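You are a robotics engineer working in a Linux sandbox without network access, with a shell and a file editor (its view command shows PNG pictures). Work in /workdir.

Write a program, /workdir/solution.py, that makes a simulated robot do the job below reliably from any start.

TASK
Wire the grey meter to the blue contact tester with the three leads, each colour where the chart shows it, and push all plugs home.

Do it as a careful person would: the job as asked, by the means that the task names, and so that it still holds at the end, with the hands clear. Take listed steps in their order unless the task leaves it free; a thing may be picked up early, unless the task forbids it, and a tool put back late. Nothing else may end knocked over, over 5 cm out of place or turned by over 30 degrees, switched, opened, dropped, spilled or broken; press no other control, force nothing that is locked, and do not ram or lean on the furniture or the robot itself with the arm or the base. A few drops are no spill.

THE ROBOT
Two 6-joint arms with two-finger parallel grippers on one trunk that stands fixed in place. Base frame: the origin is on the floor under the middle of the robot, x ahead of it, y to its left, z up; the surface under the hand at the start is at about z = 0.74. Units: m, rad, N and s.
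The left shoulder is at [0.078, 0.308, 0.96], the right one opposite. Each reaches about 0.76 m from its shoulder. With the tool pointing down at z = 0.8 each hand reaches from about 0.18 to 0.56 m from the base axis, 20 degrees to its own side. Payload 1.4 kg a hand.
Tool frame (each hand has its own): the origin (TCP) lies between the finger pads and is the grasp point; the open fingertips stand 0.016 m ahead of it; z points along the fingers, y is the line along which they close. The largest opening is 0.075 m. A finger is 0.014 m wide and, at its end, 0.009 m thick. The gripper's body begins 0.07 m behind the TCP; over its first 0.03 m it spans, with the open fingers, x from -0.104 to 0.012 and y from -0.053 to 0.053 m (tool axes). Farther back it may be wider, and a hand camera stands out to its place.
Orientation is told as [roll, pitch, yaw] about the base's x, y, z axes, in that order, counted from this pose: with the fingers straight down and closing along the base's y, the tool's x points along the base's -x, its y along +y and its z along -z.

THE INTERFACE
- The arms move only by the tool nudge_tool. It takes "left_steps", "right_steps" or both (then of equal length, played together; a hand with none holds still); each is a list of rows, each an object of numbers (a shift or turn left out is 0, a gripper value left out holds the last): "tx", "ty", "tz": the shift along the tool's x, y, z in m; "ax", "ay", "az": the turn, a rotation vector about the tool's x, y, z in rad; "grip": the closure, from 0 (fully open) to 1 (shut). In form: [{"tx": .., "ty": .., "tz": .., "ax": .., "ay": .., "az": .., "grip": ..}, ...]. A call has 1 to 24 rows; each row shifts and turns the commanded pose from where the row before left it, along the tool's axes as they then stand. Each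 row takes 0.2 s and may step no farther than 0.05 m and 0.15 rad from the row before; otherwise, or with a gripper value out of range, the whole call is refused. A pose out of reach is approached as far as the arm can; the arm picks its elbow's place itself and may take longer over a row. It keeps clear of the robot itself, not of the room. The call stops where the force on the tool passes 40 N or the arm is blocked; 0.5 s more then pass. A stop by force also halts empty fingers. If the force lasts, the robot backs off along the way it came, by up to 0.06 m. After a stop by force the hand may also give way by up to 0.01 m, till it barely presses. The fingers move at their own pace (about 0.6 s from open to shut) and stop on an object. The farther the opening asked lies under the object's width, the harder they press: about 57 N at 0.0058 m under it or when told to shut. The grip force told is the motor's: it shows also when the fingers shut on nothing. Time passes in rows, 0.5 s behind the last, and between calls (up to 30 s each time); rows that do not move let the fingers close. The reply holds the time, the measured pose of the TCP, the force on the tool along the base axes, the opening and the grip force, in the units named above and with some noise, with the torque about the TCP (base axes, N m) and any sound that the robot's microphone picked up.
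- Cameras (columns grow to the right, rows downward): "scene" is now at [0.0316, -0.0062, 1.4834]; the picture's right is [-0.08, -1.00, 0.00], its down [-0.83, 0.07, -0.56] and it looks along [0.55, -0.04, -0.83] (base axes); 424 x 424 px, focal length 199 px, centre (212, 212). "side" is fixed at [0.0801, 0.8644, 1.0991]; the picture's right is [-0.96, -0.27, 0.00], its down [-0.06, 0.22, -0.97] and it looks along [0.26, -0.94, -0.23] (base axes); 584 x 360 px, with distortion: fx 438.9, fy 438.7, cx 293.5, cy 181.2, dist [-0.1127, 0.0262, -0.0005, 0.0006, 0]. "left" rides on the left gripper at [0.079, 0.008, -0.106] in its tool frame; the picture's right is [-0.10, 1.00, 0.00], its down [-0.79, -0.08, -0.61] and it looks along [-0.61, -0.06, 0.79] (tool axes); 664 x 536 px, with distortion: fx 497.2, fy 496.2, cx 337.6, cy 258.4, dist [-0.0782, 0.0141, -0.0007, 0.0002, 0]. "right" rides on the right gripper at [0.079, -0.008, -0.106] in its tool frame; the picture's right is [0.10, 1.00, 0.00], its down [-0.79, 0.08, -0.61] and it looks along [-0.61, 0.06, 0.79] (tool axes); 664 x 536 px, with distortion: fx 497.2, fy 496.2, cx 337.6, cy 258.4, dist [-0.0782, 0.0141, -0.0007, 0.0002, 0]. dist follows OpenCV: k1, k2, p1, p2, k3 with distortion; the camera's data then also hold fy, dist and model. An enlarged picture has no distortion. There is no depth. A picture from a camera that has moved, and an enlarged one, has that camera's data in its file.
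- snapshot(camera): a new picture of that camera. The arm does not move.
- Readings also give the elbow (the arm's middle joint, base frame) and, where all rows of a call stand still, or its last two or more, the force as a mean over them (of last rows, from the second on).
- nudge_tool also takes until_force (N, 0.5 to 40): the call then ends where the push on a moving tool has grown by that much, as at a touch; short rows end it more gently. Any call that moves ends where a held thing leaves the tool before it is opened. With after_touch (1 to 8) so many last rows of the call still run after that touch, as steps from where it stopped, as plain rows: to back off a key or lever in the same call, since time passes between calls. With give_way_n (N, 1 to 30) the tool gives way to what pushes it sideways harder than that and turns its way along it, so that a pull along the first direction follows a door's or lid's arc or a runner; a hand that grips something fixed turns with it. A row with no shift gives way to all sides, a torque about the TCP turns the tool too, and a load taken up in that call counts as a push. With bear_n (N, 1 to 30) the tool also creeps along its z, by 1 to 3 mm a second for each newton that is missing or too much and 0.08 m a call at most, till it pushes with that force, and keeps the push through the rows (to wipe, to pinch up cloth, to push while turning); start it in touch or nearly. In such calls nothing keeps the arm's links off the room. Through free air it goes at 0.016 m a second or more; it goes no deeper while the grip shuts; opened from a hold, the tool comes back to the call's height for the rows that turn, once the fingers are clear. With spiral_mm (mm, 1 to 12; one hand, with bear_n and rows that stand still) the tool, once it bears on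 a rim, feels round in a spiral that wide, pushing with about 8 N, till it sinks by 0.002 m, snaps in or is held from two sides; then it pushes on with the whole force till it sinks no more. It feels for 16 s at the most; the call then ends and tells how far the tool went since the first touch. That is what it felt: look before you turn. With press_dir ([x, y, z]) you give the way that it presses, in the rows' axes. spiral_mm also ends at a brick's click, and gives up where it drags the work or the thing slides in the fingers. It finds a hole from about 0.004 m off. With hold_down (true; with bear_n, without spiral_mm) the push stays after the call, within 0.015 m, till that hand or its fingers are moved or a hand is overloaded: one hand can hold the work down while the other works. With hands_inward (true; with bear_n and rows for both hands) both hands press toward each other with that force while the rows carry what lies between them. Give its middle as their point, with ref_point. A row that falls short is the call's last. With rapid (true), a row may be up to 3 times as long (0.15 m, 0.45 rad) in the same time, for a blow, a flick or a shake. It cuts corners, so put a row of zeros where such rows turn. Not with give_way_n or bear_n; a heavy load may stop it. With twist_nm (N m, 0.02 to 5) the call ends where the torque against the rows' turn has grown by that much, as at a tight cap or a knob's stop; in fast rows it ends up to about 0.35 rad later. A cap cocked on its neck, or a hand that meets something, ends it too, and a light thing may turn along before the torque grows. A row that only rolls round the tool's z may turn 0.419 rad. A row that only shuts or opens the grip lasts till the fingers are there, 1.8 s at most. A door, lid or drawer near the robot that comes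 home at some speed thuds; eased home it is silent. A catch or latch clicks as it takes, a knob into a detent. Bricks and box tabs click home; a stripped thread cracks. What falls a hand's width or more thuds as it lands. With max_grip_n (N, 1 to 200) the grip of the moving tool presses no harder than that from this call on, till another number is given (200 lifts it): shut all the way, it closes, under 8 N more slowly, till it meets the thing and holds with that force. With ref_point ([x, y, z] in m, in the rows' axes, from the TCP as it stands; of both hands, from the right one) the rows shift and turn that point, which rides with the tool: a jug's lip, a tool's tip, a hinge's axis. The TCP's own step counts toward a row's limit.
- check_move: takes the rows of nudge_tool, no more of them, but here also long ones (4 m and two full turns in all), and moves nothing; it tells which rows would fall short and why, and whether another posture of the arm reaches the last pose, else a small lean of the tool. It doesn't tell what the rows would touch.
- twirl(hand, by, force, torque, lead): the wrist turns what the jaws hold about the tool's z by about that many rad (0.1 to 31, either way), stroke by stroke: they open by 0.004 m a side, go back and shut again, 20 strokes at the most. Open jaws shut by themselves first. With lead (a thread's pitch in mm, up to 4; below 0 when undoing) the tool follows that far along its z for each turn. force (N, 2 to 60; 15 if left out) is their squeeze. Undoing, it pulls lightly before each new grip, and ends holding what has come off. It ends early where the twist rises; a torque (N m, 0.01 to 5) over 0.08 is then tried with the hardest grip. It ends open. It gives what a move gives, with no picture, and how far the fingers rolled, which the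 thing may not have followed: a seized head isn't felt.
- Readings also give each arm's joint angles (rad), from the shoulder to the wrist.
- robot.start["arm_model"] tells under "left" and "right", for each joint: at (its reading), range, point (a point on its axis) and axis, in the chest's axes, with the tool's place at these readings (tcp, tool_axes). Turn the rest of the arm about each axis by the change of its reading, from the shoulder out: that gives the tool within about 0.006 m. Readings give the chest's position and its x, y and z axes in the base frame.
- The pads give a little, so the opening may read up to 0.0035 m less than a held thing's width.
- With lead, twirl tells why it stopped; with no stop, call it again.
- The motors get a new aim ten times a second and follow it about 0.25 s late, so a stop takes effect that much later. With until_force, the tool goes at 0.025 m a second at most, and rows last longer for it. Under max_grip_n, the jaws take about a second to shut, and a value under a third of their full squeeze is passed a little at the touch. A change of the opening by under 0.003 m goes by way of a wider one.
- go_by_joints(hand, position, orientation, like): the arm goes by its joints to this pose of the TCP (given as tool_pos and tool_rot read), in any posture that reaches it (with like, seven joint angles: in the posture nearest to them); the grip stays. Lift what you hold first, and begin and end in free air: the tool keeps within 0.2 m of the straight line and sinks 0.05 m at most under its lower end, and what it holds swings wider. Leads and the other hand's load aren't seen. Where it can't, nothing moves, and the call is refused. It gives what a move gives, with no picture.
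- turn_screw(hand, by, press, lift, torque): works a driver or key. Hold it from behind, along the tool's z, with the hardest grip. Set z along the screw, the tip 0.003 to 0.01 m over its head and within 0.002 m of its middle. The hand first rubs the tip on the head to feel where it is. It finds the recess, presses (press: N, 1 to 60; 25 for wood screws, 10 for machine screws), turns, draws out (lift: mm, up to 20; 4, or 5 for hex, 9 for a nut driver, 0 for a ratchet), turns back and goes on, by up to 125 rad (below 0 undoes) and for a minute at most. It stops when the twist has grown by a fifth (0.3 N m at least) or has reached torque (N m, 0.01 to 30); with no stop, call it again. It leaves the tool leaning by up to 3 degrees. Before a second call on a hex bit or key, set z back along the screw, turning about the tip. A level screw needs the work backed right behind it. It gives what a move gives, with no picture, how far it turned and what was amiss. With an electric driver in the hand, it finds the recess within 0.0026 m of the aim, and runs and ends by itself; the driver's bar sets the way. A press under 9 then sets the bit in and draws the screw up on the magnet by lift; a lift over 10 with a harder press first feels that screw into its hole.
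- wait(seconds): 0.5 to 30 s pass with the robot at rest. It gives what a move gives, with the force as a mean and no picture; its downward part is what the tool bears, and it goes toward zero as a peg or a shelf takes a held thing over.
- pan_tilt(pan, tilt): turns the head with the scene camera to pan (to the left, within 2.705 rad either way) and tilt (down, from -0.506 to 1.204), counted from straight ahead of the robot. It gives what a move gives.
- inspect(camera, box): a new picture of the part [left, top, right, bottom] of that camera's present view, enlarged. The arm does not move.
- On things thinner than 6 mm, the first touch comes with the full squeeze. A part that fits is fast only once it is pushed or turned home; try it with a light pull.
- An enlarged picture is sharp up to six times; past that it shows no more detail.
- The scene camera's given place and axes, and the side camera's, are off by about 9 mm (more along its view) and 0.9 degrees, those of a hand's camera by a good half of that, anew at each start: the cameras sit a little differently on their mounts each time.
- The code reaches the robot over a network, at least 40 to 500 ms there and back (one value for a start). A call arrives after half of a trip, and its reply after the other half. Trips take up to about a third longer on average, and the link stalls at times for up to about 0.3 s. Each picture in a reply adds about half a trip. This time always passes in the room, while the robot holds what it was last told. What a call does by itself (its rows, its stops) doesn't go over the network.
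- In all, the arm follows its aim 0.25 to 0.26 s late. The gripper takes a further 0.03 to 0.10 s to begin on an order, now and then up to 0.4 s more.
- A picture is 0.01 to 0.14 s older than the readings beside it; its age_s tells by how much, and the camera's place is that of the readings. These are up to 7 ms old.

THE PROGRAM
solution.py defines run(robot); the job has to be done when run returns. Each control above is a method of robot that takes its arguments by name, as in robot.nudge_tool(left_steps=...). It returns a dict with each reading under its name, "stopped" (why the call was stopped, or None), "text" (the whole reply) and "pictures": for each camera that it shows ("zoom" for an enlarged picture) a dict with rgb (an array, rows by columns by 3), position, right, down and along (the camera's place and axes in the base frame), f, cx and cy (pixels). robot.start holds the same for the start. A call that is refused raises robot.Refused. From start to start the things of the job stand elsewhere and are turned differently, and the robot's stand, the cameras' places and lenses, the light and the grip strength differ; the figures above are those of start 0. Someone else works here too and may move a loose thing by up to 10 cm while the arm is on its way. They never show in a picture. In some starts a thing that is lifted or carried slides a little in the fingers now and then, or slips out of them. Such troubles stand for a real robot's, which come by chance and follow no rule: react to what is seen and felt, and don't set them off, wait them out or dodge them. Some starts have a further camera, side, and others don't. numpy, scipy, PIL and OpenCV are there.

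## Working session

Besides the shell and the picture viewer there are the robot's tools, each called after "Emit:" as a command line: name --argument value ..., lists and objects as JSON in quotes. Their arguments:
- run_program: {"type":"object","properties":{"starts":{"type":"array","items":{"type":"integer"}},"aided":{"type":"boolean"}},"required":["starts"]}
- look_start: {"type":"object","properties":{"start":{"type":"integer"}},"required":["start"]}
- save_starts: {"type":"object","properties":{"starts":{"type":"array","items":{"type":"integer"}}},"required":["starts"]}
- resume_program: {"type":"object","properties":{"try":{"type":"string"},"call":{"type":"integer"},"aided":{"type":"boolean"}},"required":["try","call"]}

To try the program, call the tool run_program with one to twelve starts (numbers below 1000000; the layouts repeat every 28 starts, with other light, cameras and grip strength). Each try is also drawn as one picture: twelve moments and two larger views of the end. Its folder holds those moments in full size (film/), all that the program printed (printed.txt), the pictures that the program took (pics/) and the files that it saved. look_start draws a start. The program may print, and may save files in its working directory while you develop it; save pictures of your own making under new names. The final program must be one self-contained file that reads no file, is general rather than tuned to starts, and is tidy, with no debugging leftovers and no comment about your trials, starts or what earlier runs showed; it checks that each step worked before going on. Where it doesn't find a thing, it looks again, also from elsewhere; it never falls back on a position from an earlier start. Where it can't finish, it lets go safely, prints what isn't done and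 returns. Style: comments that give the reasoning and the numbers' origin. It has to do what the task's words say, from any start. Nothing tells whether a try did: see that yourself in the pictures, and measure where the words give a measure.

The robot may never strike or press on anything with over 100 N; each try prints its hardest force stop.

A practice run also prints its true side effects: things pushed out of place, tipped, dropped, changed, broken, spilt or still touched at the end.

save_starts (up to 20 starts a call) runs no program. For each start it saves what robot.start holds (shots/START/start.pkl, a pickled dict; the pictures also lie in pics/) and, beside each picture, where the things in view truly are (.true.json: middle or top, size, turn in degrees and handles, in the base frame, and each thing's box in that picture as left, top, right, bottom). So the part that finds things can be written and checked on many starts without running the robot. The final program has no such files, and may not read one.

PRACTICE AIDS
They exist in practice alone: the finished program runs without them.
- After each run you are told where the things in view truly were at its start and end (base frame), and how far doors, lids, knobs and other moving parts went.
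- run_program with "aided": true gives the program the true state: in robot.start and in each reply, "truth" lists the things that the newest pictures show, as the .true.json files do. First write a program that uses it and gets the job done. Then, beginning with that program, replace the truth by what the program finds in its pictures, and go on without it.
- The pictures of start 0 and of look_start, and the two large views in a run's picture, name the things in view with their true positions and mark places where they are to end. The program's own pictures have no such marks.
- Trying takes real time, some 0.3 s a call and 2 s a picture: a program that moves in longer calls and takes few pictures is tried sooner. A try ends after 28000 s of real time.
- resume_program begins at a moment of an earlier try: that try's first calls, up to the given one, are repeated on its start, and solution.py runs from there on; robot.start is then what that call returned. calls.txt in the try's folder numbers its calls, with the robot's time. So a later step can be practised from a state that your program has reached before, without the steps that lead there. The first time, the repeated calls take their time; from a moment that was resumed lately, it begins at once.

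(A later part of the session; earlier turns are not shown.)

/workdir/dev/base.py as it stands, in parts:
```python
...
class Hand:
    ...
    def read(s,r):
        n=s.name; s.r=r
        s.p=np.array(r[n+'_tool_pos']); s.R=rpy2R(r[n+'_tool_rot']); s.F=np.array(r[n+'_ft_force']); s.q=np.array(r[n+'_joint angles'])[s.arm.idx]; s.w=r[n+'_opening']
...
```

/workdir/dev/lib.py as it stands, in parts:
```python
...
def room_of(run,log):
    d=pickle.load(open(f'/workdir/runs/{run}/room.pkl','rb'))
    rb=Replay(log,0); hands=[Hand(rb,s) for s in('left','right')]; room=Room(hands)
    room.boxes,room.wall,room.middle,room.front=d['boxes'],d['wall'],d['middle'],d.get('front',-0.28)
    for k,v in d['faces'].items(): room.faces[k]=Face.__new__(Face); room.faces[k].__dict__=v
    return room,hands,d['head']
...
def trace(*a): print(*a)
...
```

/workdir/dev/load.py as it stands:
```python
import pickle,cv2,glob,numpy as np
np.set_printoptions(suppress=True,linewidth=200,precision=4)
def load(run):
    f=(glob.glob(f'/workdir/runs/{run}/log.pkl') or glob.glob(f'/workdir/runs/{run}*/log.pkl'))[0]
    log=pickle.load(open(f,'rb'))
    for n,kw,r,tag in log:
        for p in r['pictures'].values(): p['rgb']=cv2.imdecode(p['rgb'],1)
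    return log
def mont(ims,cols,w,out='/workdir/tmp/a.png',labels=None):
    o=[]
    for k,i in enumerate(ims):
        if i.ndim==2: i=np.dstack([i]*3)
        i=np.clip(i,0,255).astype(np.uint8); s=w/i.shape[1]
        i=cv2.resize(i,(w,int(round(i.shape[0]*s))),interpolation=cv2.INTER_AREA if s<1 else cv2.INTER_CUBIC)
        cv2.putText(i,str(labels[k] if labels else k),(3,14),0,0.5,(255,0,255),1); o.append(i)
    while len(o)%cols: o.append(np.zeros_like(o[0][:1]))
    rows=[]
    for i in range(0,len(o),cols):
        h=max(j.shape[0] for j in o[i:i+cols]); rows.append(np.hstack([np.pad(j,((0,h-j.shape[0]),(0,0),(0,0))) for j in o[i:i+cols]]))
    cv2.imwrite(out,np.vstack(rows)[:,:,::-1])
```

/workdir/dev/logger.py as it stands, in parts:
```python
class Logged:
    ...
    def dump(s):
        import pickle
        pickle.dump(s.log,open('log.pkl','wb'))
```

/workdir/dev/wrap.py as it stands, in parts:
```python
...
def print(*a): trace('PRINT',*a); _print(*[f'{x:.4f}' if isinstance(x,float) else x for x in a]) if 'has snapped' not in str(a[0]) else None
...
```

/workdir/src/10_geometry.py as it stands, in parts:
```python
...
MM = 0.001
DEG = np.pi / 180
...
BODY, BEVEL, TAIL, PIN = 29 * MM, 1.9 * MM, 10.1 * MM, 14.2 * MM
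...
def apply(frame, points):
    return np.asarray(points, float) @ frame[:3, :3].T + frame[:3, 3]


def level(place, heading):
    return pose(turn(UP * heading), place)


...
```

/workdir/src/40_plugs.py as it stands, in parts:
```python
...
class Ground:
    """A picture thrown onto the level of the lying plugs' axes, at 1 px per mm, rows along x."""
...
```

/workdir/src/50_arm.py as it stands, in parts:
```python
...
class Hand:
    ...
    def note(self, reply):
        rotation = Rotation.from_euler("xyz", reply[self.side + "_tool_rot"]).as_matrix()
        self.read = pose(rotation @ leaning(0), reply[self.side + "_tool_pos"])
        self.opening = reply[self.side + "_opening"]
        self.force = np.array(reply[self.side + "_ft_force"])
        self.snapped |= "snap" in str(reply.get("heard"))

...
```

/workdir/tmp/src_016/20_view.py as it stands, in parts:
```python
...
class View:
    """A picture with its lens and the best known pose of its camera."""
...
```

```bash
cd /workdir && sed -n 258,270p src/60_job.py && cat dev/lib.py tmp/t.py tmp/c.py tmp/v.py tmp/s4.py dev/wrap.py dev/logger.py && ls runs | tail -30
```

```text
                best = min(best, best._replace(cost=least + strain, skew=skew, opening=opening), key=cost_of)
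        return best

    def plan(self, job, plug, ground, hands, kinds):
        """The best way to get at a plug for this job; None if there is none. The fixed costs (5.5 and 8) stand
        for the further steps and risks of carrying and dragging. A lead that lies across the plug covers a
        tenth of it, and would come between the fingers: then it is better to draw the plug out."""
        plans = [Plan(np.inf, *[None] * 6)]
        across = 90 * max(ground.litter(plug, (-38, -2), (-4, 5), job.colour) - 0.03, 0)
        for hand, (drawback, grasp) in itertools.product(hands if "plug" in kinds else [], plugging_grasps(job.box)):
            cost = drawback + across + self.setback(plug, "plug") + self.plugging_strain(hand, job, grasp)
            if cost < min(plans, key=cost_of).cost:
                plans.append(self.picking("plug", hand, plug, grasp, cost))
import sys,json,time,pickle,glob; sys.path.insert(0,'/workdir/dev')
from load import *
for f in sorted(glob.glob('/workdir/src/[1-9]*.py')): exec(compile(open(f).read(),f,'exec'))
def start(s): return pickle.load(open(f'/workdir/shots/{s}/start.pkl','rb'))
def things(s):
    th={}
    for c in ['scene','side','left','right']:
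        for x in json.load(open(f'/workdir/shots/{s}/pics/000_{c}.true.json'))['things']:
            if 'lead' not in x['name']: th[(x['name'],tuple(np.round(x['centre'],2)))]=x
    return [x for k,x in sorted(th.items())]
def eul(T): return np.r_[(T[:3,3]*1000).round(1),Rotation.from_matrix(T[:3,:3]).as_euler('xyz',degrees=True).round(1)]
def line3(im,v,a,b,col=(0,255,0),k=1):
    p=(v.pixels(np.linspace(a,b,12))+.5)*k-.5
    cv2.polylines(im,[np.round(p*8).astype(np.int32)],False,col,1,cv2.LINE_AA,3)
class Replay:
    """feeds logged picture replies from index i on"""
    def __init__(s,log,i): s.log=log; s.i=i; s.start=log[0][2]
    def __getattr__(s,name):
        def f(**kw):
            n,k,r,t=s.log[s.i]; s.i+=1; assert n==name,(n,name); return r
        return f
def mosaic(log,i):
    """the head mosaic that begins with the snapshot at index i"""
    view=View(log[i][2]['pictures']['scene'])
    view.rgb=cv2.resize(view.rgb,None,fx=4,fy=4)
    view.size,view.focal,view.centre=view.size*4,view.focal*4,view.centre*4+1.5
    i+=1
    while i<len(log) and log[i][0]=='inspect' and log[i][1]['camera']=='scene':
        tile=View(log[i][2]['pictures']['zoom']); scale=view.focal/tile.focal
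        cv2.warpAffine(tile.rgb,np.c_[np.diag(scale),view.centre-scale*tile.centre],tuple(map(int,view.size)),view.rgb,borderMode=cv2.BORDER_TRANSPARENT); i+=1
    return view
def surveys(log): return [i for i,(n,k,r,t) in enumerate(log) if n=='snapshot' and k['camera']=='scene' and i+1<len(log) and log[i+1][0]=='inspect']
def room_of(run,log):
    d=pickle.load(open(f'/workdir/runs/{run}/room.pkl','rb'))
    rb=Replay(log,0); hands=[Hand(rb,s) for s in('left','right')]; room=Room(hands)
    room.boxes,room.wall,room.middle,room.front=d['boxes'],d['wall'],d['middle'],d.get('front',-0.28)
    for k,v in d['faces'].items(): room.faces[k]=Face.__new__(Face); room.faces[k].__dict__=v
    return room,hands,d['head']
np.set_printoptions(suppress=True,linewidth=200,precision=2)
def trace(*a): print(*a)
RES=[]
JOBS=[Job('red','meter',0),Job('red','tester',1),Job('yellow','meter',1),Job('yellow','tester',3),Job('black','meter',3),Job('black','tester',0)]
def wiring_at(run,call,log=None):
    """the program's state at a survey that ended at this call, as far as the log tells"""
    import re
    log=log or load(run); room,hands,head=room_of(run,log)
    W=Wiring(Replay(log,0)); W.room=room; W.hands=[h for h in hands if h.side in [g.side for g in W.hands]]; W.jobs=list(JOBS); W.head_error=head
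    for k in range(call+1):
        st=log[k][2].get('state')
        if 'left_opening' in log[k][2]:
            for h in hands: h.note(log[k][2])
        if st:
            h=hands[st['side']=='right']; h.tilt,h.sag,h.levelled=st['tilt'],st['sag'],True; h.mount=inverse(st['pose'])@st['frame']
            if len(st['boxes'])==2: room.boxes=dict(st['boxes'])
    for l in open(f'/workdir/runs/{run}/trace.txt'):
        m=re.match(r"\[(\d+)\] PRINT The (\w+) plug has snapped into the (\w+)'s socket (\d)",l)
        if m and int(m[1])<=call: room.seated.add(Job(m[2],m[3],int(m[4])-1))
    i=max(s for s in surveys(log) if s<=call); v=mosaic(log,i); v.frame=shift(*-head)@v.frame
    W.ground=Ground(v,(room.middle@shift(-0.05))[:3,3],0.5,room,W.hands); W.note_plugs(W.ground)
    return W,log
import sys,re
run=sys.argv[1]; a=int(sys.argv[2]) if len(sys.argv)>2 else 0; b=int(sys.argv[3]) if len(sys.argv)>3 else 10**6
skip=sys.argv[4].split(',') if len(sys.argv)>4 else ['seated','face','relax','held']
P=[]
def flush():
    if P: print(f'[{P[0][0]}] pushes {len(P)}: from {P[0][2]} to {P[-1][2]} F {P[-1][1]} {P[-1][3]}'); P.clear()
for l in open(f'/workdir/runs/{run}/trace.txt'):
    l=re.sub(r'np\.float\d+\(([^)]*)\)',r'\1',l.rstrip()); l=re.sub(r' +',' ',l).replace('[ ','[').replace("'","").replace('.0,',',').replace('.0)',')')
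    m=re.match(r'\[(\d+)\] (\w+)',l)
    if not m or not a<=int(m[1])<=b: continue
    if m[2]=='push' and 'allpush' not in skip:
        q=re.match(r'\[(\d+)\] push (\S+) (\[.*?\]) (.*)',l); P.append(q.groups()); continue
    flush()
    if m[2] not in skip: print(l[:250])
flush()
exec(open('/workdir/dev/lib.py').read())
log=pickle.load(open(f'/workdir/runs/{sys.argv[1]}/log.pkl','rb'))
for rng in sys.argv[2:]:
  a,b=map(int,rng.split('-'))
  for i in range(a,b+1):
    n,k,r,t=log[i]
    if n!='nudge_tool': print(i,n,t); continue
    s=[x for x in k if x.endswith('steps')][0][:-6]; rows=k[s+'_steps']
    print(i,s[0],len(rows),'grip %.1f'%((1-rows[0]['grip'])*75) if 'grip' in rows[0] else 'lim' if 'until_force' in k else '',(np.array(r[s+'_tool_pos'])*1000).round(1),'F',r[s+'_ft_force'],'op %.1f'%(r[s+'_opening']*1000),r[s+'_gripper_force'],(r['stopped'] or '')[:70],r.get('heard') or '')
import sys; sys.path.insert(0,'dev')
from load import *
log=load(sys.argv[1]); tags=sys.argv[2].split(','); cols=int(sys.argv[3]); w=int(sys.argv[4])
ims=[];lab=[]
for i,(n,kw,r,tag) in enumerate(log):
    if (tag in tags or 'all' in tags or str(i) in tags) and r['pictures'] and i>0:
        for c,p in r['pictures'].items(): ims.append(p['rgb']); lab.append(f'{i} {kw.get("camera")} {tag}')
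print(lab)
mont(ims,cols,w,labels=lab)
exec(open('/workdir/dev/lib.py').read())
ims=[]
for a in sys.argv[1:]:
    run,ids=a.split(':'); log=load(run); room,hands,head=room_of(run,log); S=surveys(log); print(run,S)
    for i in map(int,ids.split(',')):
        i=S[i] if i<10 else max(s for s in S if s<=i)
        v=mosaic(log,i); v.frame=shift(*-head)@v.frame
        off=(inverse(room.wall)@room.middle)[1,3]; F=room.middle@shift(y=-off); room.front=front_in(v,room.middle); print('wall',off,room.front)
        xs=np.arange(0.2,-0.36,-MM); ys=np.arange(0.88,-0.04,-MM)
        flat,_=v.flatten(grid(F,0,xs,1,ys)); flat=np.ascontiguousarray(flat.astype(np.uint8))
        def px(p): q=apply(inverse(F),p); return np.stack([(0.88-q[...,1])/MM,(0.2-q[...,0])/MM],-1).round().astype(int)
        cv2.polylines(flat,[px(apply(F,[[-0.27,0,0],[-0.27,0.77,0],[0.14,0.77,0],[0.14,0,0]]))],True,(0,255,255),1)
        g=Ground(v,(room.middle@shift(-0.05))[:3,3],0.5,room,[(h.note(log[i-1][2]) if 'left_opening' in log[i-1][2] else None) or h for h in hands])
        for c in COLOURS:
            for sc,f in g.plugs(c):
                p=px(apply(f,[[0,0,0],[-BODY,0,0]])); cv2.line(flat,tuple(p[0]),tuple(p[1]),(0,255,0),1); cv2.putText(flat,f'{c[0]}{sc:.2f}',tuple(p[0]+[8,-5]),0,0.5,(255,0,255),1,cv2.LINE_AA)
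        ims.append(flat)
mont(ims,2,800)


# ---- development wrapper
import pickle,time,traceback
_R=[None]; _T=[]; RES=[]
def eul(T): return np.r_[(T[:3,3]*1000).round(1),Rotation.from_matrix(T[:3,:3]).as_euler('xyz',degrees=True).round(1)]
def trace(*a):
    s=' '.join(f'{x:.2f}' if isinstance(x,float) else str(x) for x in a)
    _T.append(f'[{len(_R[0].log)-1}] '+s)
_look=Hand.look
def _look2(self,at=None):
    import sys
    _R[0].tag=sys._getframe(1).f_code.co_name
    v=_look(self,at); _R[0].log[-1][2]['state']=dict(frame=v.frame,pose=self.pose,held=self.held,opening=self.opening,tilt=self.tilt,sag=self.sag,side=self.side,boxes=dict(_R[1].room.boxes),job=_R[2]); _R[0].tag=''; return v
Hand.look=_look2
_pick=Wiring.pick
def _pick2(self,job,plug,plan):
    _R[2]=tuple(job); return _pick(self,job,plug,plan)
Wiring.pick=_pick2
_print=print
def print(*a): trace('PRINT',*a); _print(*[f'{x:.4f}' if isinstance(x,float) else x for x in a]) if 'has snapped' not in str(a[0]) else None
def run(robot):
    np.set_printoptions(suppress=True,linewidth=200,precision=1)
    robot=Logged(robot); W=Wiring(robot); _R[:]=[robot,W,None]; t=time.process_time()
    try: W.work()
    except Exception: _print(traceback.format_exc()[-700:])
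    finally:
        _print('seated',len(W.room.seated),'cpu %.0f'%(time.process_time()-t)); robot.dump(); open('trace.txt','w').write('\n'.join(_T)+'\n')
        pickle.dump(dict(front=W.room.front,boxes=W.room.boxes,wall=W.room.wall,middle=W.room.middle,head=W.head_error,res=RES,faces={k:f.__dict__ for k,f in W.room.faces.items()}),open('room.pkl','wb'))
class Logged:
    """development only: keeps every reply"""
    def __init__(s,robot):
        s._r=robot; s.start=robot.start; s.Refused=robot.Refused; s.log=[]; s.tag=''; s._keep('start',{},robot.start)
    def _keep(s,name,kw,r):
        import cv2
        q={k:v for k,v in r.items() if k!='pictures'}
        q['pictures']={c:{**p,'rgb':cv2.imencode('.png',p['rgb'])[1]} for c,p in r.get('pictures',{}).items()}
        s.log.append((name,kw,q,s.tag))
    def __getattr__(s,name):
        def f(**kw):
            r=getattr(s._r,name)(**kw); s._keep(name,kw,r); return r
        return f
    def dump(s):
        import pickle
        pickle.dump(s.log,open('log.pkl','wb'))
010_start5
010_start6
010_start8
011_start1
011_start16
011_start20
011_start24
011_start3
011_start5
011_start6
011_start8
012_start14
013_start20
014_start14
015_start14
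015_start2
015_start20
015_start3
016_start29
016_start30
016_start36
016_start44
016_start48
016_start52
017_start36
017_start38
017_start44
017_start46
017_start47
017_start48
```

```bash
cd /workdir && python tmp/t.py 017_start38 0 2000 seated,face,relax,held,see,line,push | cut -c1-230 | head -120
```

```text
[20] loose [(black, 0.83, 399, -340, -10), (black, 0.75, 465, 72, -10), (red, 0.97, 436, -386, 0), (red, 0.95, 426, 215, 0), (yellow, 0.92, 606, 121, 0)]
[22] search [0.6 -0.4 0.7] [(yellow, 0.87, 586, -384, -10)]
[22] JOB (yellow, tester, 3) right [585.8 -383.6 746.7 0. 0. -10. ] drag 9.17
[38] drag -0.54 3.00 [469.2 -358.8 755.1 180. 45. 140. ] [342.3 -299.7 760.1 180. 45. 140. ]
[47] loose [(black, 0.83, 320, -324, -10), (black, 0.76, 463, 72, -10), (red, 0.98, 434, -385, 0), (red, 0.95, 426, 215, 0), (yellow, 0.91, 453, -347, -10), (yellow, 0.88, 606, 118, -10)]
[47] JOB (yellow, tester, 3) right [453.3 -346.6 746.7 0. 0. -10. ] plug 0.89
[52] plan plug 0.89 0.00 [-34.5 0. 10.1 180. 40. 180. ]
[61] grip 0.16 11.90 [0. -0.1 1.5]
[76] pushes 16: from [-13.4 0.8 1.8] to [1.8 0.3 1.3] F 8.00 [-10. 0.5 0.5] snap
[93] PRINT The yellow plug has snapped into the testers socket 4.
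[100] loose [(black, 0.84, 320, -324, -10), (black, 0.72, 464, 72, -10), (red, 0.97, 436, -386, 0), (red, 0.95, 426, 215, 0), (yellow, 0.9, 604, 119, -10)]
[100] JOB (red, tester, 1) right [435.5 -386. 746.7 0. 0. 0. ] plug 0.89
[104] plan plug 0.89 0.00 [-34.5 0. 10.1 180. 40. 180. ]
[113] grip 0.19 12.00 [-1.3 1. 3.4]
[131] pushes 13: from [-12.9 -0.5 2.3] to [1.7 -0.5 0.1] F 6.50 [-10.5 -0.3 2.3] snap
[145] PRINT The red plug has snapped into the testers socket 2.
[152] loose [(black, 0.81, 382, -266, 20), (black, 0.81, 464, 75, -10), (red, 0.95, 426, 215, 0), (yellow, 0.91, 606, 118, -20)]
[152] JOB (black, meter, 3) left [464.3 75.4 746.7 0. 0. -10. ] plug 0.89
[158] plan plug 0.89 0.00 [-34.2 0. 9.6 180. 45. 180. ]
[168] grip 0.64 11.70 [-1.6 1.2 1.3]
[187] pushes 13: from [-12.4 -0.6 2.9] to [2.9 3.2 3.3] F 9.50 [-11.7 3.7 1.1] snap
[201] PRINT The black plug has snapped into the meters socket 4.
[209] loose [(black, 0.76, 380, -266, 0), (red, 0.95, 426, 215, 0), (yellow, 0.91, 607, 118, -20)]
[209] JOB (yellow, meter, 1) left [606.7 118. 746.7 0. 0. -20. ] plug 1.00
[214] plan plug 1.13 0.00 [-34.2 0. 9.6 180. 45. 180. ]
[226] grip 0.35 11.90 [-1.8 0.3 3.4]
[249] pushes 15: from [-13.6 -0.9 3.6] to [3.5 3.4 1.2] F 8.00 [-8.9 1.8 -0.3] snap
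[265] PRINT The yellow plug has snapped into the meters socket 2.
[272] loose [(black, 0.73, 380, -266, 0), (red, 0.95, 426, 215, 0)]
[272] JOB (black, tester, 0) right [380.5 -266. 746.7 0. 0. 0. ] plug 1.38
[277] PRINT Trying again: the hands camera does not show the black plug.
[284] loose [(black, 0.74, 380, -266, 0), (red, 0.95, 426, 215, 0)]
[284] JOB (red, meter, 0) left [426.5 215. 746.7 0. 0. 0. ] plug 0.89
[289] plan plug 0.89 0.00 [-34.2 0. 9.6 180. 45. 180. ]
[298] grip 1.07 12.20 [-0.6 -0.4 0.2]
[319] pushes 13: from [-12.8 -0.5 3.2] to [0.1 2.5 1.1] F 8.00 [-11.5 1.8 1.4]
[334] stays [-3. 0.1 -0.3 0.5 0.3 -0.2]
[340] regrip 12.00 [-36.5 0. 9.6 180. 45. 180. ] -3.02 0.80
[341] pushes 8: from [-2.5 0.4 0.5] to [3.9 2.8 1.9] F 9.50 [-8.8 2.8 0.1] snap
[350] PRINT The red plug has snapped into the meters socket 1.
[357] loose [(black, 0.73, 380, -266, 0)]
[357] JOB (black, tester, 0) right [379.5 -266. 746.7 0. 0. 0. ] plug 4.14
[362] plan plug 3.89 0.00 [-34.5 0. 10.1 180. 40. 180. ]
[371] grip 0.41 11.90 [-0.2 -0.5 1.5]
[387] pushes 7: from [-16.6 0.6 -0.4] to [-13.7 -0.6 0. ] F 9.50 [-14.1 -0.5 1.7]
[402] pushes 6: from [-16.5 -0.5 0.3] to [-14. -0.6 0.3] F 9.50 [-12.7 -0.7 1.9]
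[422] pushes 7: from [-16.4 -0.1 -0.5] to [-13.9 -1.3 0.8] F 9.50 [-13.2 -0.9 1.3]
[438] pushes 7: from [-14.8 -0.1 -0.2] to [-11.9 0. 0. ] F 9.50 [-12.5 -1.8 0.2]
[454] pushes 7: from [-15.5 -1.1 0.6] to [-13. -1. 0.6] F 9.50 [-9.4 -1.2 2.2]
[474] pushes 17: from [-15.5 -0.2 -0.2] to [20.7 11. 9.5] F 17.00 [-10.2 3.8 -8.2]
[494] OFF [-12.6 1.3 5.7 -0.6 -3. 0.3] [8.7 0.8 -9.3]
[495] PRINT Trying again: something holds the right hand.
[496] STOP stopped in row 1 (right hand): the force on the tool changed by as much as was asked; the commanded pose now lies on the rows line, as far along as the tool got [-1.2 0.5 -1.3]
[496] PRINT Laying the plug down did not work: the right arm was stopped (stopped in row 1 (right hand): the force on the tool changed by as much as was asked; the commanded pose now lies on the rows line, as far along as the tool
[497] STOP stopped in row 1 (right hand): the force on the tool changed by as much as was asked; the commanded pose now lies on the rows line, as far along as the tool got [-1.4 -0.2 -1.9]
[497] PRINT Laying the plug down did not work: the right arm was stopped (stopped in row 1 (right hand): the force on the tool changed by as much as was asked; the commanded pose now lies on the rows line, as far along as the tool
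[506] loose []
[506] JOB (black, tester, 0) right [525. -185.6 787. 0. 0. -1.7] push 0.86
[523] regrip 11.80 [-36.8 0. 10.1 180. 40. 180. ] -6.00 inf
[524] pushes 6: from [-5.5 0.3 0.2] to [-1. -0.8 1.2] F 8.00 [-9.9 -0.5 0.6] snap
[531] PRINT The black plug has snapped into the testers socket 1.
[538] loose []
```

```bash
cd /workdir && python tmp/t.py 017_start38 371 540 seated,allpush | cut -c1-200 | head -130
```

```text
[371] grip 0.41 11.90 [-0.2 -0.5 1.5]
[373] held [-36.5 -0.4 9. 41.9] slide -0.25 3.79 0.02
[377] face [-0.1 1.7 -0.8 -0.1 0.6 0.3]
[378] held [-34.6 0.1 11.1 41.8] slide -1.50 2.56 0.09
[378] line 0.00 0.00
[380] face [-0.5 -2.5 -0.2 0.1 0.2 -0.2]
[380] line 0.00 0.00
[383] held [-34.2 0.1 10.9 41.8] slide -1.00 1.68 0.08
[384] face [1.6 1.6 1.5 0. -0.3 0.1]
[384] line 0.00 0.00
[387] push 2 [-16.6 0.6 -0.4] [-4.5 -0.9 -0.1]
[388] push 3.50 [-15.7 -0.5 0.5] [-1.4 1.5 0.3]
[389] push 3.50 [-15.9 -0.3 0.2] [-7.3 -1.2 1.6]
[390] push 5.00 [-15.3 -0.3 0.2] [-5.2 1. 0.9]
[391] push 6.50 [-14.9 -0.3 -0.7] [-11.8 -1.2 2.3]
[392] push 8.00 [-14.2 -0.6 0.1] [-7.8 0.3 0.8]
[393] push 9.50 [-13.7 -0.6 0. ] [-14.1 -0.5 1.7]
[394] relax [-17.4 0.9 -3.6] [-0.1 -0.5 0.7]
[394] line 0.00 0.00
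[398] held [-33.3 0.2 11. 40.6] slide -0.25 1.24 0.08
[399] face [-0.7 -0.2 -0.7 0. 0.1 -0. ]
[399] line 0.00 0.00
[402] push 2 [-16.5 -0.5 0.3] [-3.4 -1.1 1.3]
[403] push 3.50 [-15.8 -0.4 0.6] [-3.4 0.2 2.4]
[404] push 5.00 [-15.3 -0.7 0.5] [-9.5 -0.3 2.5]
[405] push 6.50 [-15. -0.4 0.4] [-11.4 -1.6 3.3]
[406] push 8.00 [-14.6 -0.5 0.5] [-9.7 0.5 3.5]
[407] push 9.50 [-14. -0.6 0.3] [-12.7 -0.7 1.9]
[408] relax [-16.8 -0.4 -3.2] [-3.8 -1.3 0.8]
[408] line 0.00 0.00
[413] held [-33.1 0.2 11. 41.2] slide -0.25 1.85 0.07
[414] face [-0.2 -0.1 -0. -0. 0. -0.1]
[414] line 0.00 0.00
[422] push 2 [-16.4 -0.1 -0.5] [-2.6 -1. -0.4]
[423] push 2.00 [-16.3 -0.6 -0.6] [-3.3 -1.1 -0.7]
[424] push 3.50 [-15.8 -0.7 0. ] [-5.5 -1.3 0. ]
[425] push 5.00 [-15.5 -0.7 0.2] [-8.2 -0.2 -0.9]
[426] push 6.50 [-14.8 -0.9 0.8] [-6. 0. -0.8]
[427] push 8.00 [-14.3 -1. 0.8] [-12.7 -2.1 0.5]
[428] push 9.50 [-13.9 -1.3 0.8] [-13.2 -0.9 1.3]
[429] relax [-17. 0.7 -2.1] [-4.4 -1.7 1.6]
[429] line 0.00 0.00
[434] held [-33.5 -0. 10.8 25. ] slide 0.00 2.72 0.02
[435] face [-0.2 1. 0.1 0. -0. 0.1]
[435] line 0.00 1.62
[438] push 2 [-14.8 -0.1 -0.2] [-2.1 0.1 1.1]
[439] push 2.00 [-14.7 -0.4 -0.5] [-4.4 0.2 1.2]
[440] push 3.50 [-14.2 -0.2 -0.8] [-6.3 -1.2 0.3]
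[441] push 5.00 [-13.5 -0.1 -0.5] [-5.8 -1.3 -0.4]
[442] push 6.50 [-12.9 0.2 0.2] [-3.5 0.4 0.7]
[443] push 8.00 [-12.4 0.1 0.2] [-5.2 1.1 2.2]
[444] push 9.50 [-11.9 0. 0. ] [-12.5 -1.8 0.2]
[445] relax [-15.3 -0.8 -1.7] [-2.2 0.8 -1.7]
[445] line 0.00 1.62
[449] held [-31.9 -0.2 10. 26.5] slide 1.75 4.33 0.02
[450] face [-1.6 -0.3 2.1 -0.2 0.1 -0.5]
[450] line 0.00 0.20
[454] push 2 [-15.5 -1.1 0.6] [-3.9 0.3 0.5]
[455] push 2.00 [-15.5 -1.3 -0.4] [-5.2 -1.3 0.5]
[456] push 3.50 [-14.7 -1.1 0.3] [-4.1 -1.2 0.3]
[457] push 5.00 [-14. -1.4 0.6] [-3.8 -0.4 1.7]
[458] push 6.50 [-13.6 -1.3 0.2] [-7.2 -0.2 4.4]
[459] push 8.00 [-13.3 -1.3 0.2] [-11.6 -0.8 3.9]
[460] push 9.50 [-13. -1. 0.6] [-9.4 -1.2 2.2]
[461] relax [-16.3 1.8 -2.7] [-0.9 0.2 0.6]
[461] line 0.00 0.20
[465] held [-32.5 -0.2 10.6 25.6] slide 0.75 9.27 0.02
[466] face [0.5 -1.4 -0.4 0.1 -0. -0.2]
[466] line 0.00 0.00
[474] push 2 [-15.5 -0.2 -0.2] [-2.1 0.1 0.6]
[475] push 2.00 [-15.3 -0.4 -0.6] [-4.9 -1.3 -1. ]
[476] push 3.50 [-14.1 0.5 -0.7] [-4.1 -0.7 -2.3]
[477] push 3.50 [-13.9 -0.1 -0. ] [1.3 1.6 -3.8]
[478] push 5.00 [-13.3 0.2 -0.5] [-2.8 -0.2 -1.8]
[479] push 6.50 [-12.6 -0.5 -0.1] [-6.5 -1.2 -4.4]
[480] push 8.00 [-12.1 -0.5 0.1] [-7. -0.4 -2.6]
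[481] push 9.50 [-5.9 -0.6 1.4] [-11.2 -1.9 -4.7]
[482] push 9.50 [-4.3 -0.6 1.3] [-13.1 -1. -0.7]
[483] push 9.50 [-4.3 -0.7 1.3] [-13. -1.2 0. ]
[484] push 11.00 [-3.6 -0.4 2.1] [-7.3 -0.1 2.3]
[485] push 12.50 [-2.7 -0.7 2.1] [-11.4 -0.4 3.8]
[486] push 12.50 [-2.7 -0.8 1.8] [-15.4 -0.6 0.4]
[487] push 14.00 [-2. -0.7 2.1] [-13.7 -0.1 2.3]
[488] push 15.50 [-1. -0.5 2.7] [-15.3 -0.2 1. ]
[489] push 15.50 [-0.8 -0.6 2.6] [-18. -1.8 -0.2]
[490] push 17.00 [20.7 11. 9.5] [-10.2 3.8 -8.2]
[491] relax [17.4 10.9 2. ] [-2.5 3.6 1.9]
[492] held [-32.4 -0.2 10. 32.1] slide 1.50 6.15 0.01
[494] OFF [-12.6 1.3 5.7 -0.6 -3. 0.3] [8.7 0.8 -9.3]
[495] PRINT Trying again: something holds the right hand.
[496] STOP stopped in row 1 (right hand): the force on the tool changed by as much as was asked; the commanded pose now lies on the rows line, as far along as the tool got [-1.2 0.5 -1.3]
[496] PRINT Laying the plug down did not work: the right arm was stopped (stopped in row 1 (right hand): the force on the tool changed by as much as was asked; the commanded pose now lies on the rows 
[497] STOP stopped in row 1 (right hand): the force on the tool changed by as much as was asked; the commanded pose now lies on the rows line, as far along as the tool got [-1.4 -0.2 -1.9]
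[497] PRINT Laying the plug down did not work: the right arm was stopped (stopped in row 1 (right hand): the force on the tool changed by as much as was asked; the commanded pose now lies on the rows 
[506] loose []
[506] JOB (black, tester, 0) right [525. -185.6 787. 0. 0. -1.7] push 0.86
[510] face [7.9 12.2 -2.1 0. -0. -4.1]
[512] face [2.1 -3.1 0.3 -0.1 -0.1 -0.2]
[514] face [0.7 -2.3 -0.2 0.1 0.1 -0.3]
[515] face [0. 0.1 0.1 0. -0. 0. ]
[523] regrip 11.80 [-36.8 0. 10.1 180. 40. 180. ] -6.00 inf
[524] push 2 [-5.5 0.3 0.2] [-4.2 -2.4 0.1]
[525] push 3.50 [-4.9 -0.4 0.6] [-3.9 0.2 0.7]
[526] push 5.00 [-4.4 -0.5 0.9] [-4.8 0.3 2.2]
[527] push 6.50 [-3.8 -0.7 0.6] [-10.3 -1.5 1.9]
[528] push 8.00 [-2.4 -0.8 1.2] [-7.1 -0.6 0. ]
[529] push 8.00 [-1. -0.8 1.2] [-9.9 -0.5 0.6] snap
[530] relax [-3.3 -0.6 -0.2] [-2.4 0.2 3. ]
[531] PRINT The black plug has snapped into the testers socket 1.
[538] loose []
```

```bash
cd /workdir && python - <<'E'
import sys; sys.path.insert(0,'dev')
from load import *
log=load('017_start38')
print([(i,t) for i,(n,k,r,t) in enumerate(log) if t and 370<i<530])
E
```

```text
[(373, 'check_held'), (377, 'see_socket'), (378, 'check_held'), (380, 'see_socket'), (383, 'check_held'), (384, 'see_socket'), (398, 'check_held'), (399, 'see_socket'), (413, 'check_held'), (414, 'see_socket'), (434, 'check_held'), (435, 'see_socket'), (449, 'check_held'), (450, 'see_socket'), (465, 'check_held'), (466, 'see_socket'), (492, 'check_held'), (493, 'see_socket'), (510, 'see_socket'), (512, 'see_socket'), (514, 'see_socket'), (515, 'see_socket')]
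```

```bash
cd /workdir && python tmp/v.py 017_start38 373,378,383,384,398,413,434,449,465,466,492,493 4 420
```

```text
['373 right check_held', '378 right check_held', '383 right check_held', '384 right see_socket', '398 right check_held', '413 right check_held', '434 right check_held', '449 right check_held', '465 right check_held', '466 right see_socket', '492 right check_held', '493 right see_socket']
```

View /workdir/tmp/a.png

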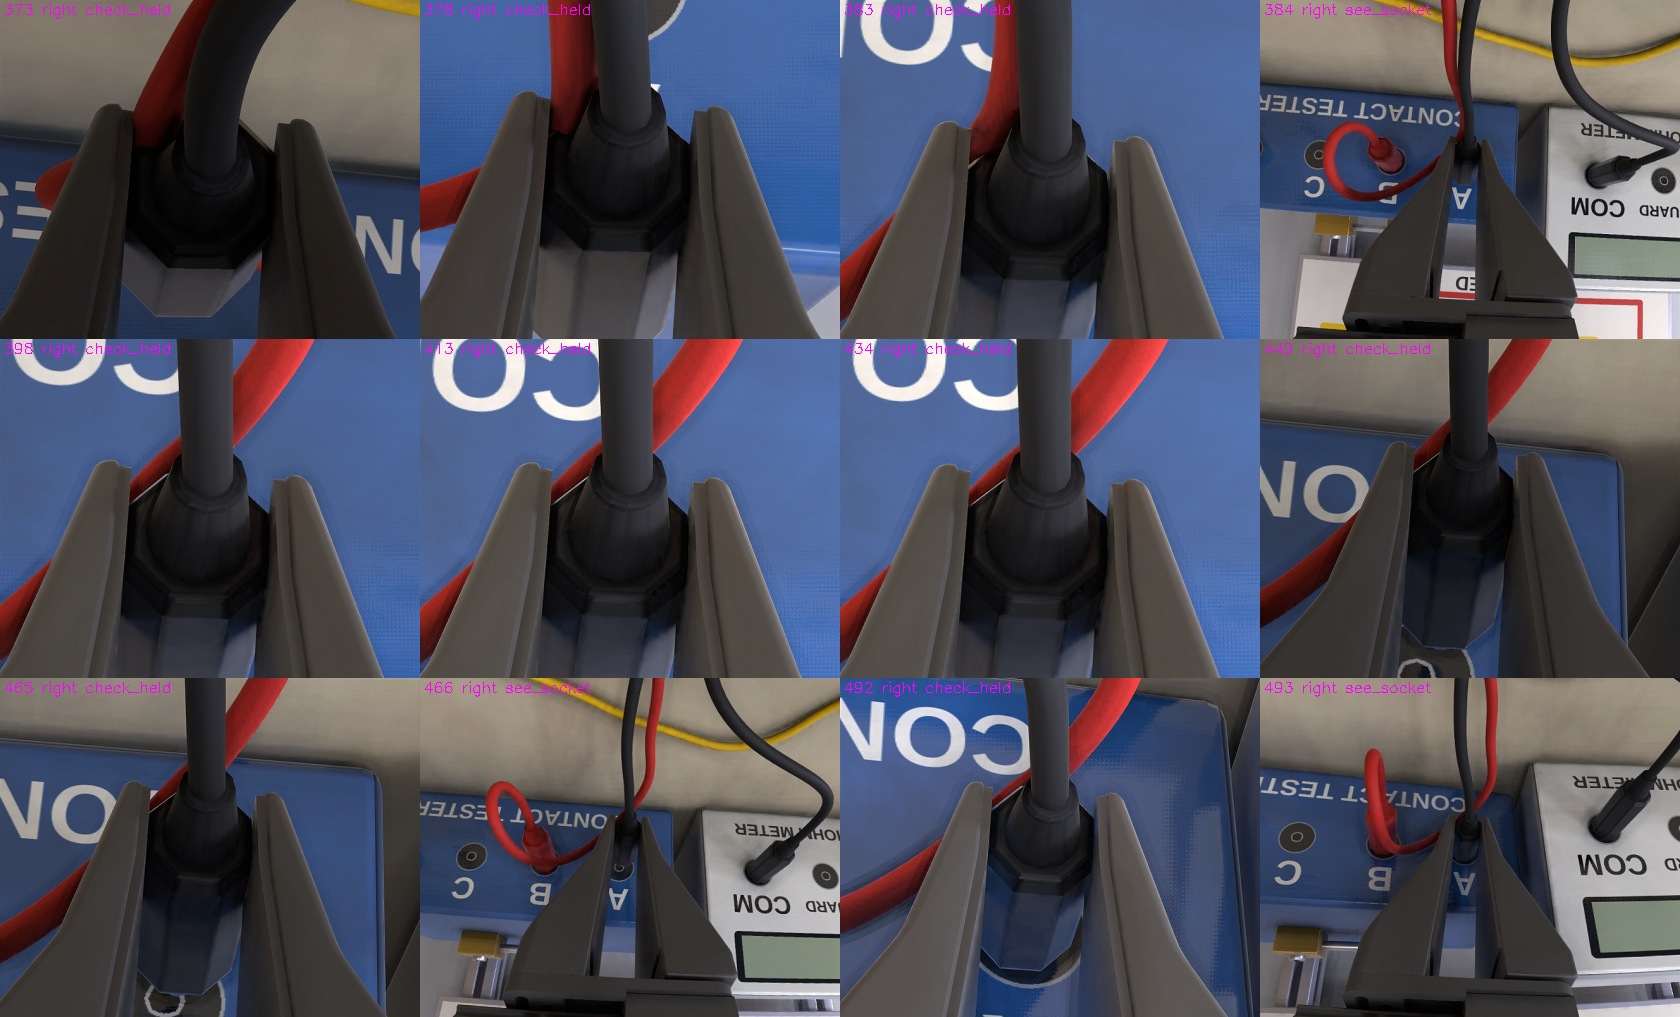

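```bash
cd /workdir && python - <<'E'
import sys,glob,os,re; sys.path.insert(0,'dev')
from load import *
ims=[];lab=[]
for run in ['017_start38','017_start46','017_start36']:
    log=load(run)
    print(run,[(i,t) for i,(n,k,r,t) in enumerate(log) if t in('see_plug','drag')])
E
python tmp/v.py 017_start38 277,362,365 3 560; cat dev/load.py
```

```text
017_start38 [(25, 'drag'), (50, 'see_plug'), (52, 'see_plug'), (102, 'see_plug'), (104, 'see_plug'), (155, 'see_plug'), (158, 'see_plug'), (211, 'see_plug'), (214, 'see_plug'), (274, 'see_plug'), (277, 'see_plug'), (286, 'see_plug'), (289, 'see_plug'), (359, 'see_plug'), (362, 'see_plug')]
017_start46 [(22, 'see_plug'), (24, 'see_plug'), (81, 'see_plug'), (83, 'see_plug'), (133, 'see_plug'), (137, 'see_plug'), (193, 'see_plug'), (201, 'drag'), (221, 'drag'), (243, 'drag'), (263, 'see_plug'), (266, 'see_plug'), (303, 'drag'), (324, 'see_plug'), (327, 'see_plug'), (376, 'drag'), (398, 'see_plug'), (400, 'see_plug'), (462, 'see_plug'), (465, 'see_plug'), (506, 'see_plug'), (508, 'see_plug')]
017_start36 [(20, 'see_plug'), (23, 'see_plug'), (92, 'see_plug'), (95, 'see_plug'), (159, 'see_plug'), (163, 'see_plug'), (196, 'see_plug'), (199, 'see_plug'), (246, 'drag'), (273, 'see_plug'), (276, 'see_plug'), (285, 'see_plug'), (288, 'see_plug'), (323, 'see_plug'), (330, 'drag'), (356, 'see_plug'), (359, 'see_plug'), (366, 'see_plug'), (369, 'see_plug'), (400, 'drag'), (426, 'see_plug'), (429, 'see_plug'), (472, 'drag'), (504, 'see_plug'), (506, 'see_plug'), (510, 'see_plug'), (518, 'see_plug'), (520, 'see_plug'), (525, 'see_plug'), (534, 'see_plug'), (537, 'see_plug'), (575, 'see_plug'), (578, 'see_plug'), (627, 'drag'), (644, 'see_plug'), (647, 'see_plug'), (690, 'see_plug'), (692, 'see_plug'), (746, 'see_plug'), (749, 'see_plug'),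 (763, 'see_plug'), (766, 'see_plug'), (802, 'see_plug'), (805, 'see_plug')]
['277 right see_plug', '362 right see_plug']
import pickle,cv2,glob,numpy as np
np.set_printoptions(suppress=True,linewidth=200,precision=4)
def load(run):
    f=(glob.glob(f'/workdir/runs/{run}/log.pkl') or glob.glob(f'/workdir/runs/{run}*/log.pkl'))[0]
    log=pickle.load(open(f,'rb'))
    for n,kw,r,tag in log:
        for p in r['pictures'].values(): p['rgb']=cv2.imdecode(p['rgb'],1)
    return log
def mont(ims,cols,w,out='/workdir/tmp/a.png',labels=None):
    o=[]
    for k,i in enumerate(ims):
        if i.ndim==2: i=np.dstack([i]*3)
        i=np.clip(i,0,255).astype(np.uint8); s=w/i.shape[1]
        i=cv2.resize(i,(w,int(round(i.shape[0]*s))),interpolation=cv2.INTER_AREA if s<1 else cv2.INTER_CUBIC)
        cv2.putText(i,str(labels[k] if labels else k),(3,14),0,0.5,(255,0,255),1); o.append(i)
    while len(o)%cols: o.append(np.zeros_like(o[0][:1]))
    rows=[]
    for i in range(0,len(o),cols):
        h=max(j.shape[0] for j in o[i:i+cols]); rows.append(np.hstack([np.pad(j,((0,h-j.shape[0]),(0,0),(0,0))) for j in o[i:i+cols]]))
    cv2.imwrite(out,np.vstack(rows)[:,:,::-1])
```

View /workdir/tmp/a.png

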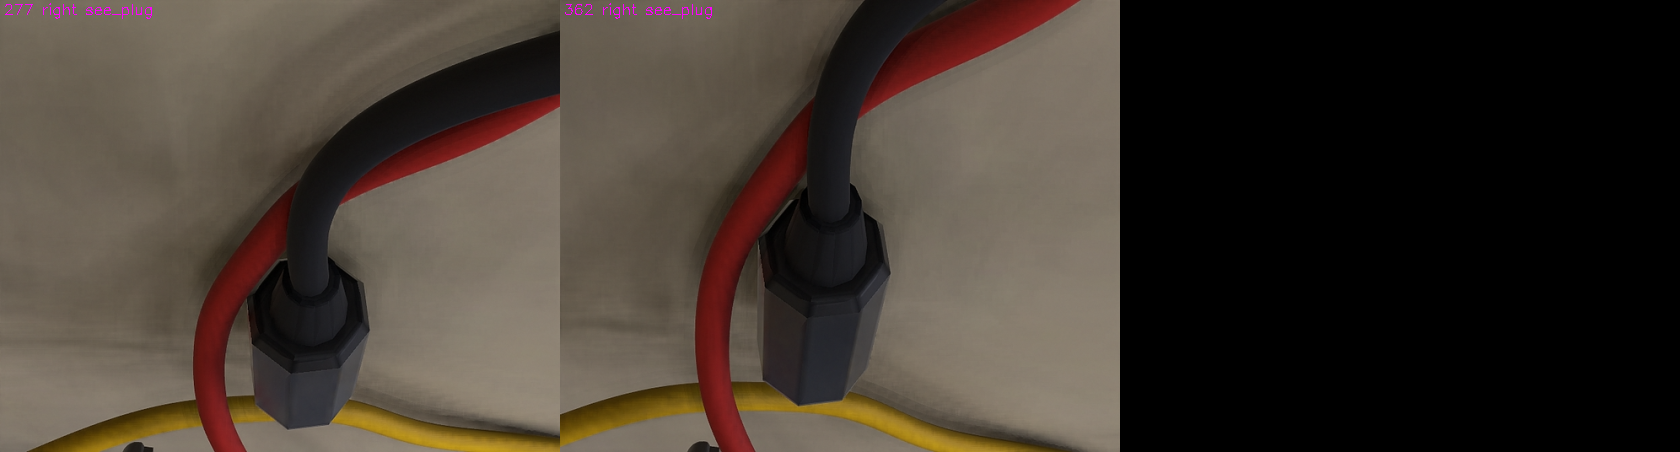

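```bash
cd /workdir && cat > tmp/cl0.py <<'E'
exec(open('/workdir/dev/lib.py').read())
import re,os
out=[]
for run in sorted(os.listdir('runs')):
    if run[:3] not in('014','015','016','017'): continue
    if not os.path.exists(f'runs/{run}/room.pkl'): continue
    log=load(run); room,hands,head=room_of(run,log)
    T=open(f'runs/{run}/trace.txt').read().split('\n')
    sees={}
    for l in T:
        m=re.match(r'\[(\d+)\] see (\w+) \[(.*?)\] (\S+)',l)
        if m:
            i=int(m[1]); sc=float(m[4])
            if i not in sees or sc>sees[i][2]: sees[i]=(m[2],np.array(m[3].split(),float),sc)
    jobs=[int(re.match(r'\[(\d+)',l)[1]) for l in T if re.match(r'\[\d+\] JOB',l)]
    for j,nx in zip(jobs,jobs[1:]+[10**6]):
        ii=[i for i in sorted(sees) if j<i<nx]
        if not ii: continue
        i=ii[0]; c,e,sc=sees[i]
        if sc<0.42: continue
        st=log[i][2]['state']; h=hands[st['side']=='right']
        for k in range(i+1):
            if 'left_opening' in log[k][2]: h.note(log[k][2])
        h.tilt,h.sag=st['tilt'],st['sag']
        view=View(log[i][2]['pictures']['zoom'],st['frame']); plug=level(e[:3]*MM,e[5]*DEG)
        room.boxes=dict(st['boxes'])
        g=Ground(view,apply(plug,[-BODY/2,0,0]),115*MM,room,[h])
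        ev=[l[:110] for l in T if (m:=re.match(r'\[(\d+)\] (grip|covered|PRINT)',l)) and j<int(m[1])<nx]
        view.rgb=view.rgb.astype(np.uint8)
        out.append(dict(run=run,i=i,colour=c,plug=plug,sc=sc,view=view.__dict__,ground=g.__dict__,ev=ev,sees=[sees[k] for k in ii]))
pickle.dump(out,open('tmp/clutter.pkl','wb')); print(len(out))
E
python tmp/cl0.py; grep -h "snap$" runs/01[5-7]*/trace.txt | awk '{print $3}' | sort -n | uniq -c
```

```text
153
      2 3.50
      7 5.00
     14 6.50
     30 8.00
     22 9.50
      8 11.00
      3 12.50
      2 14.00
      1 15.50
```

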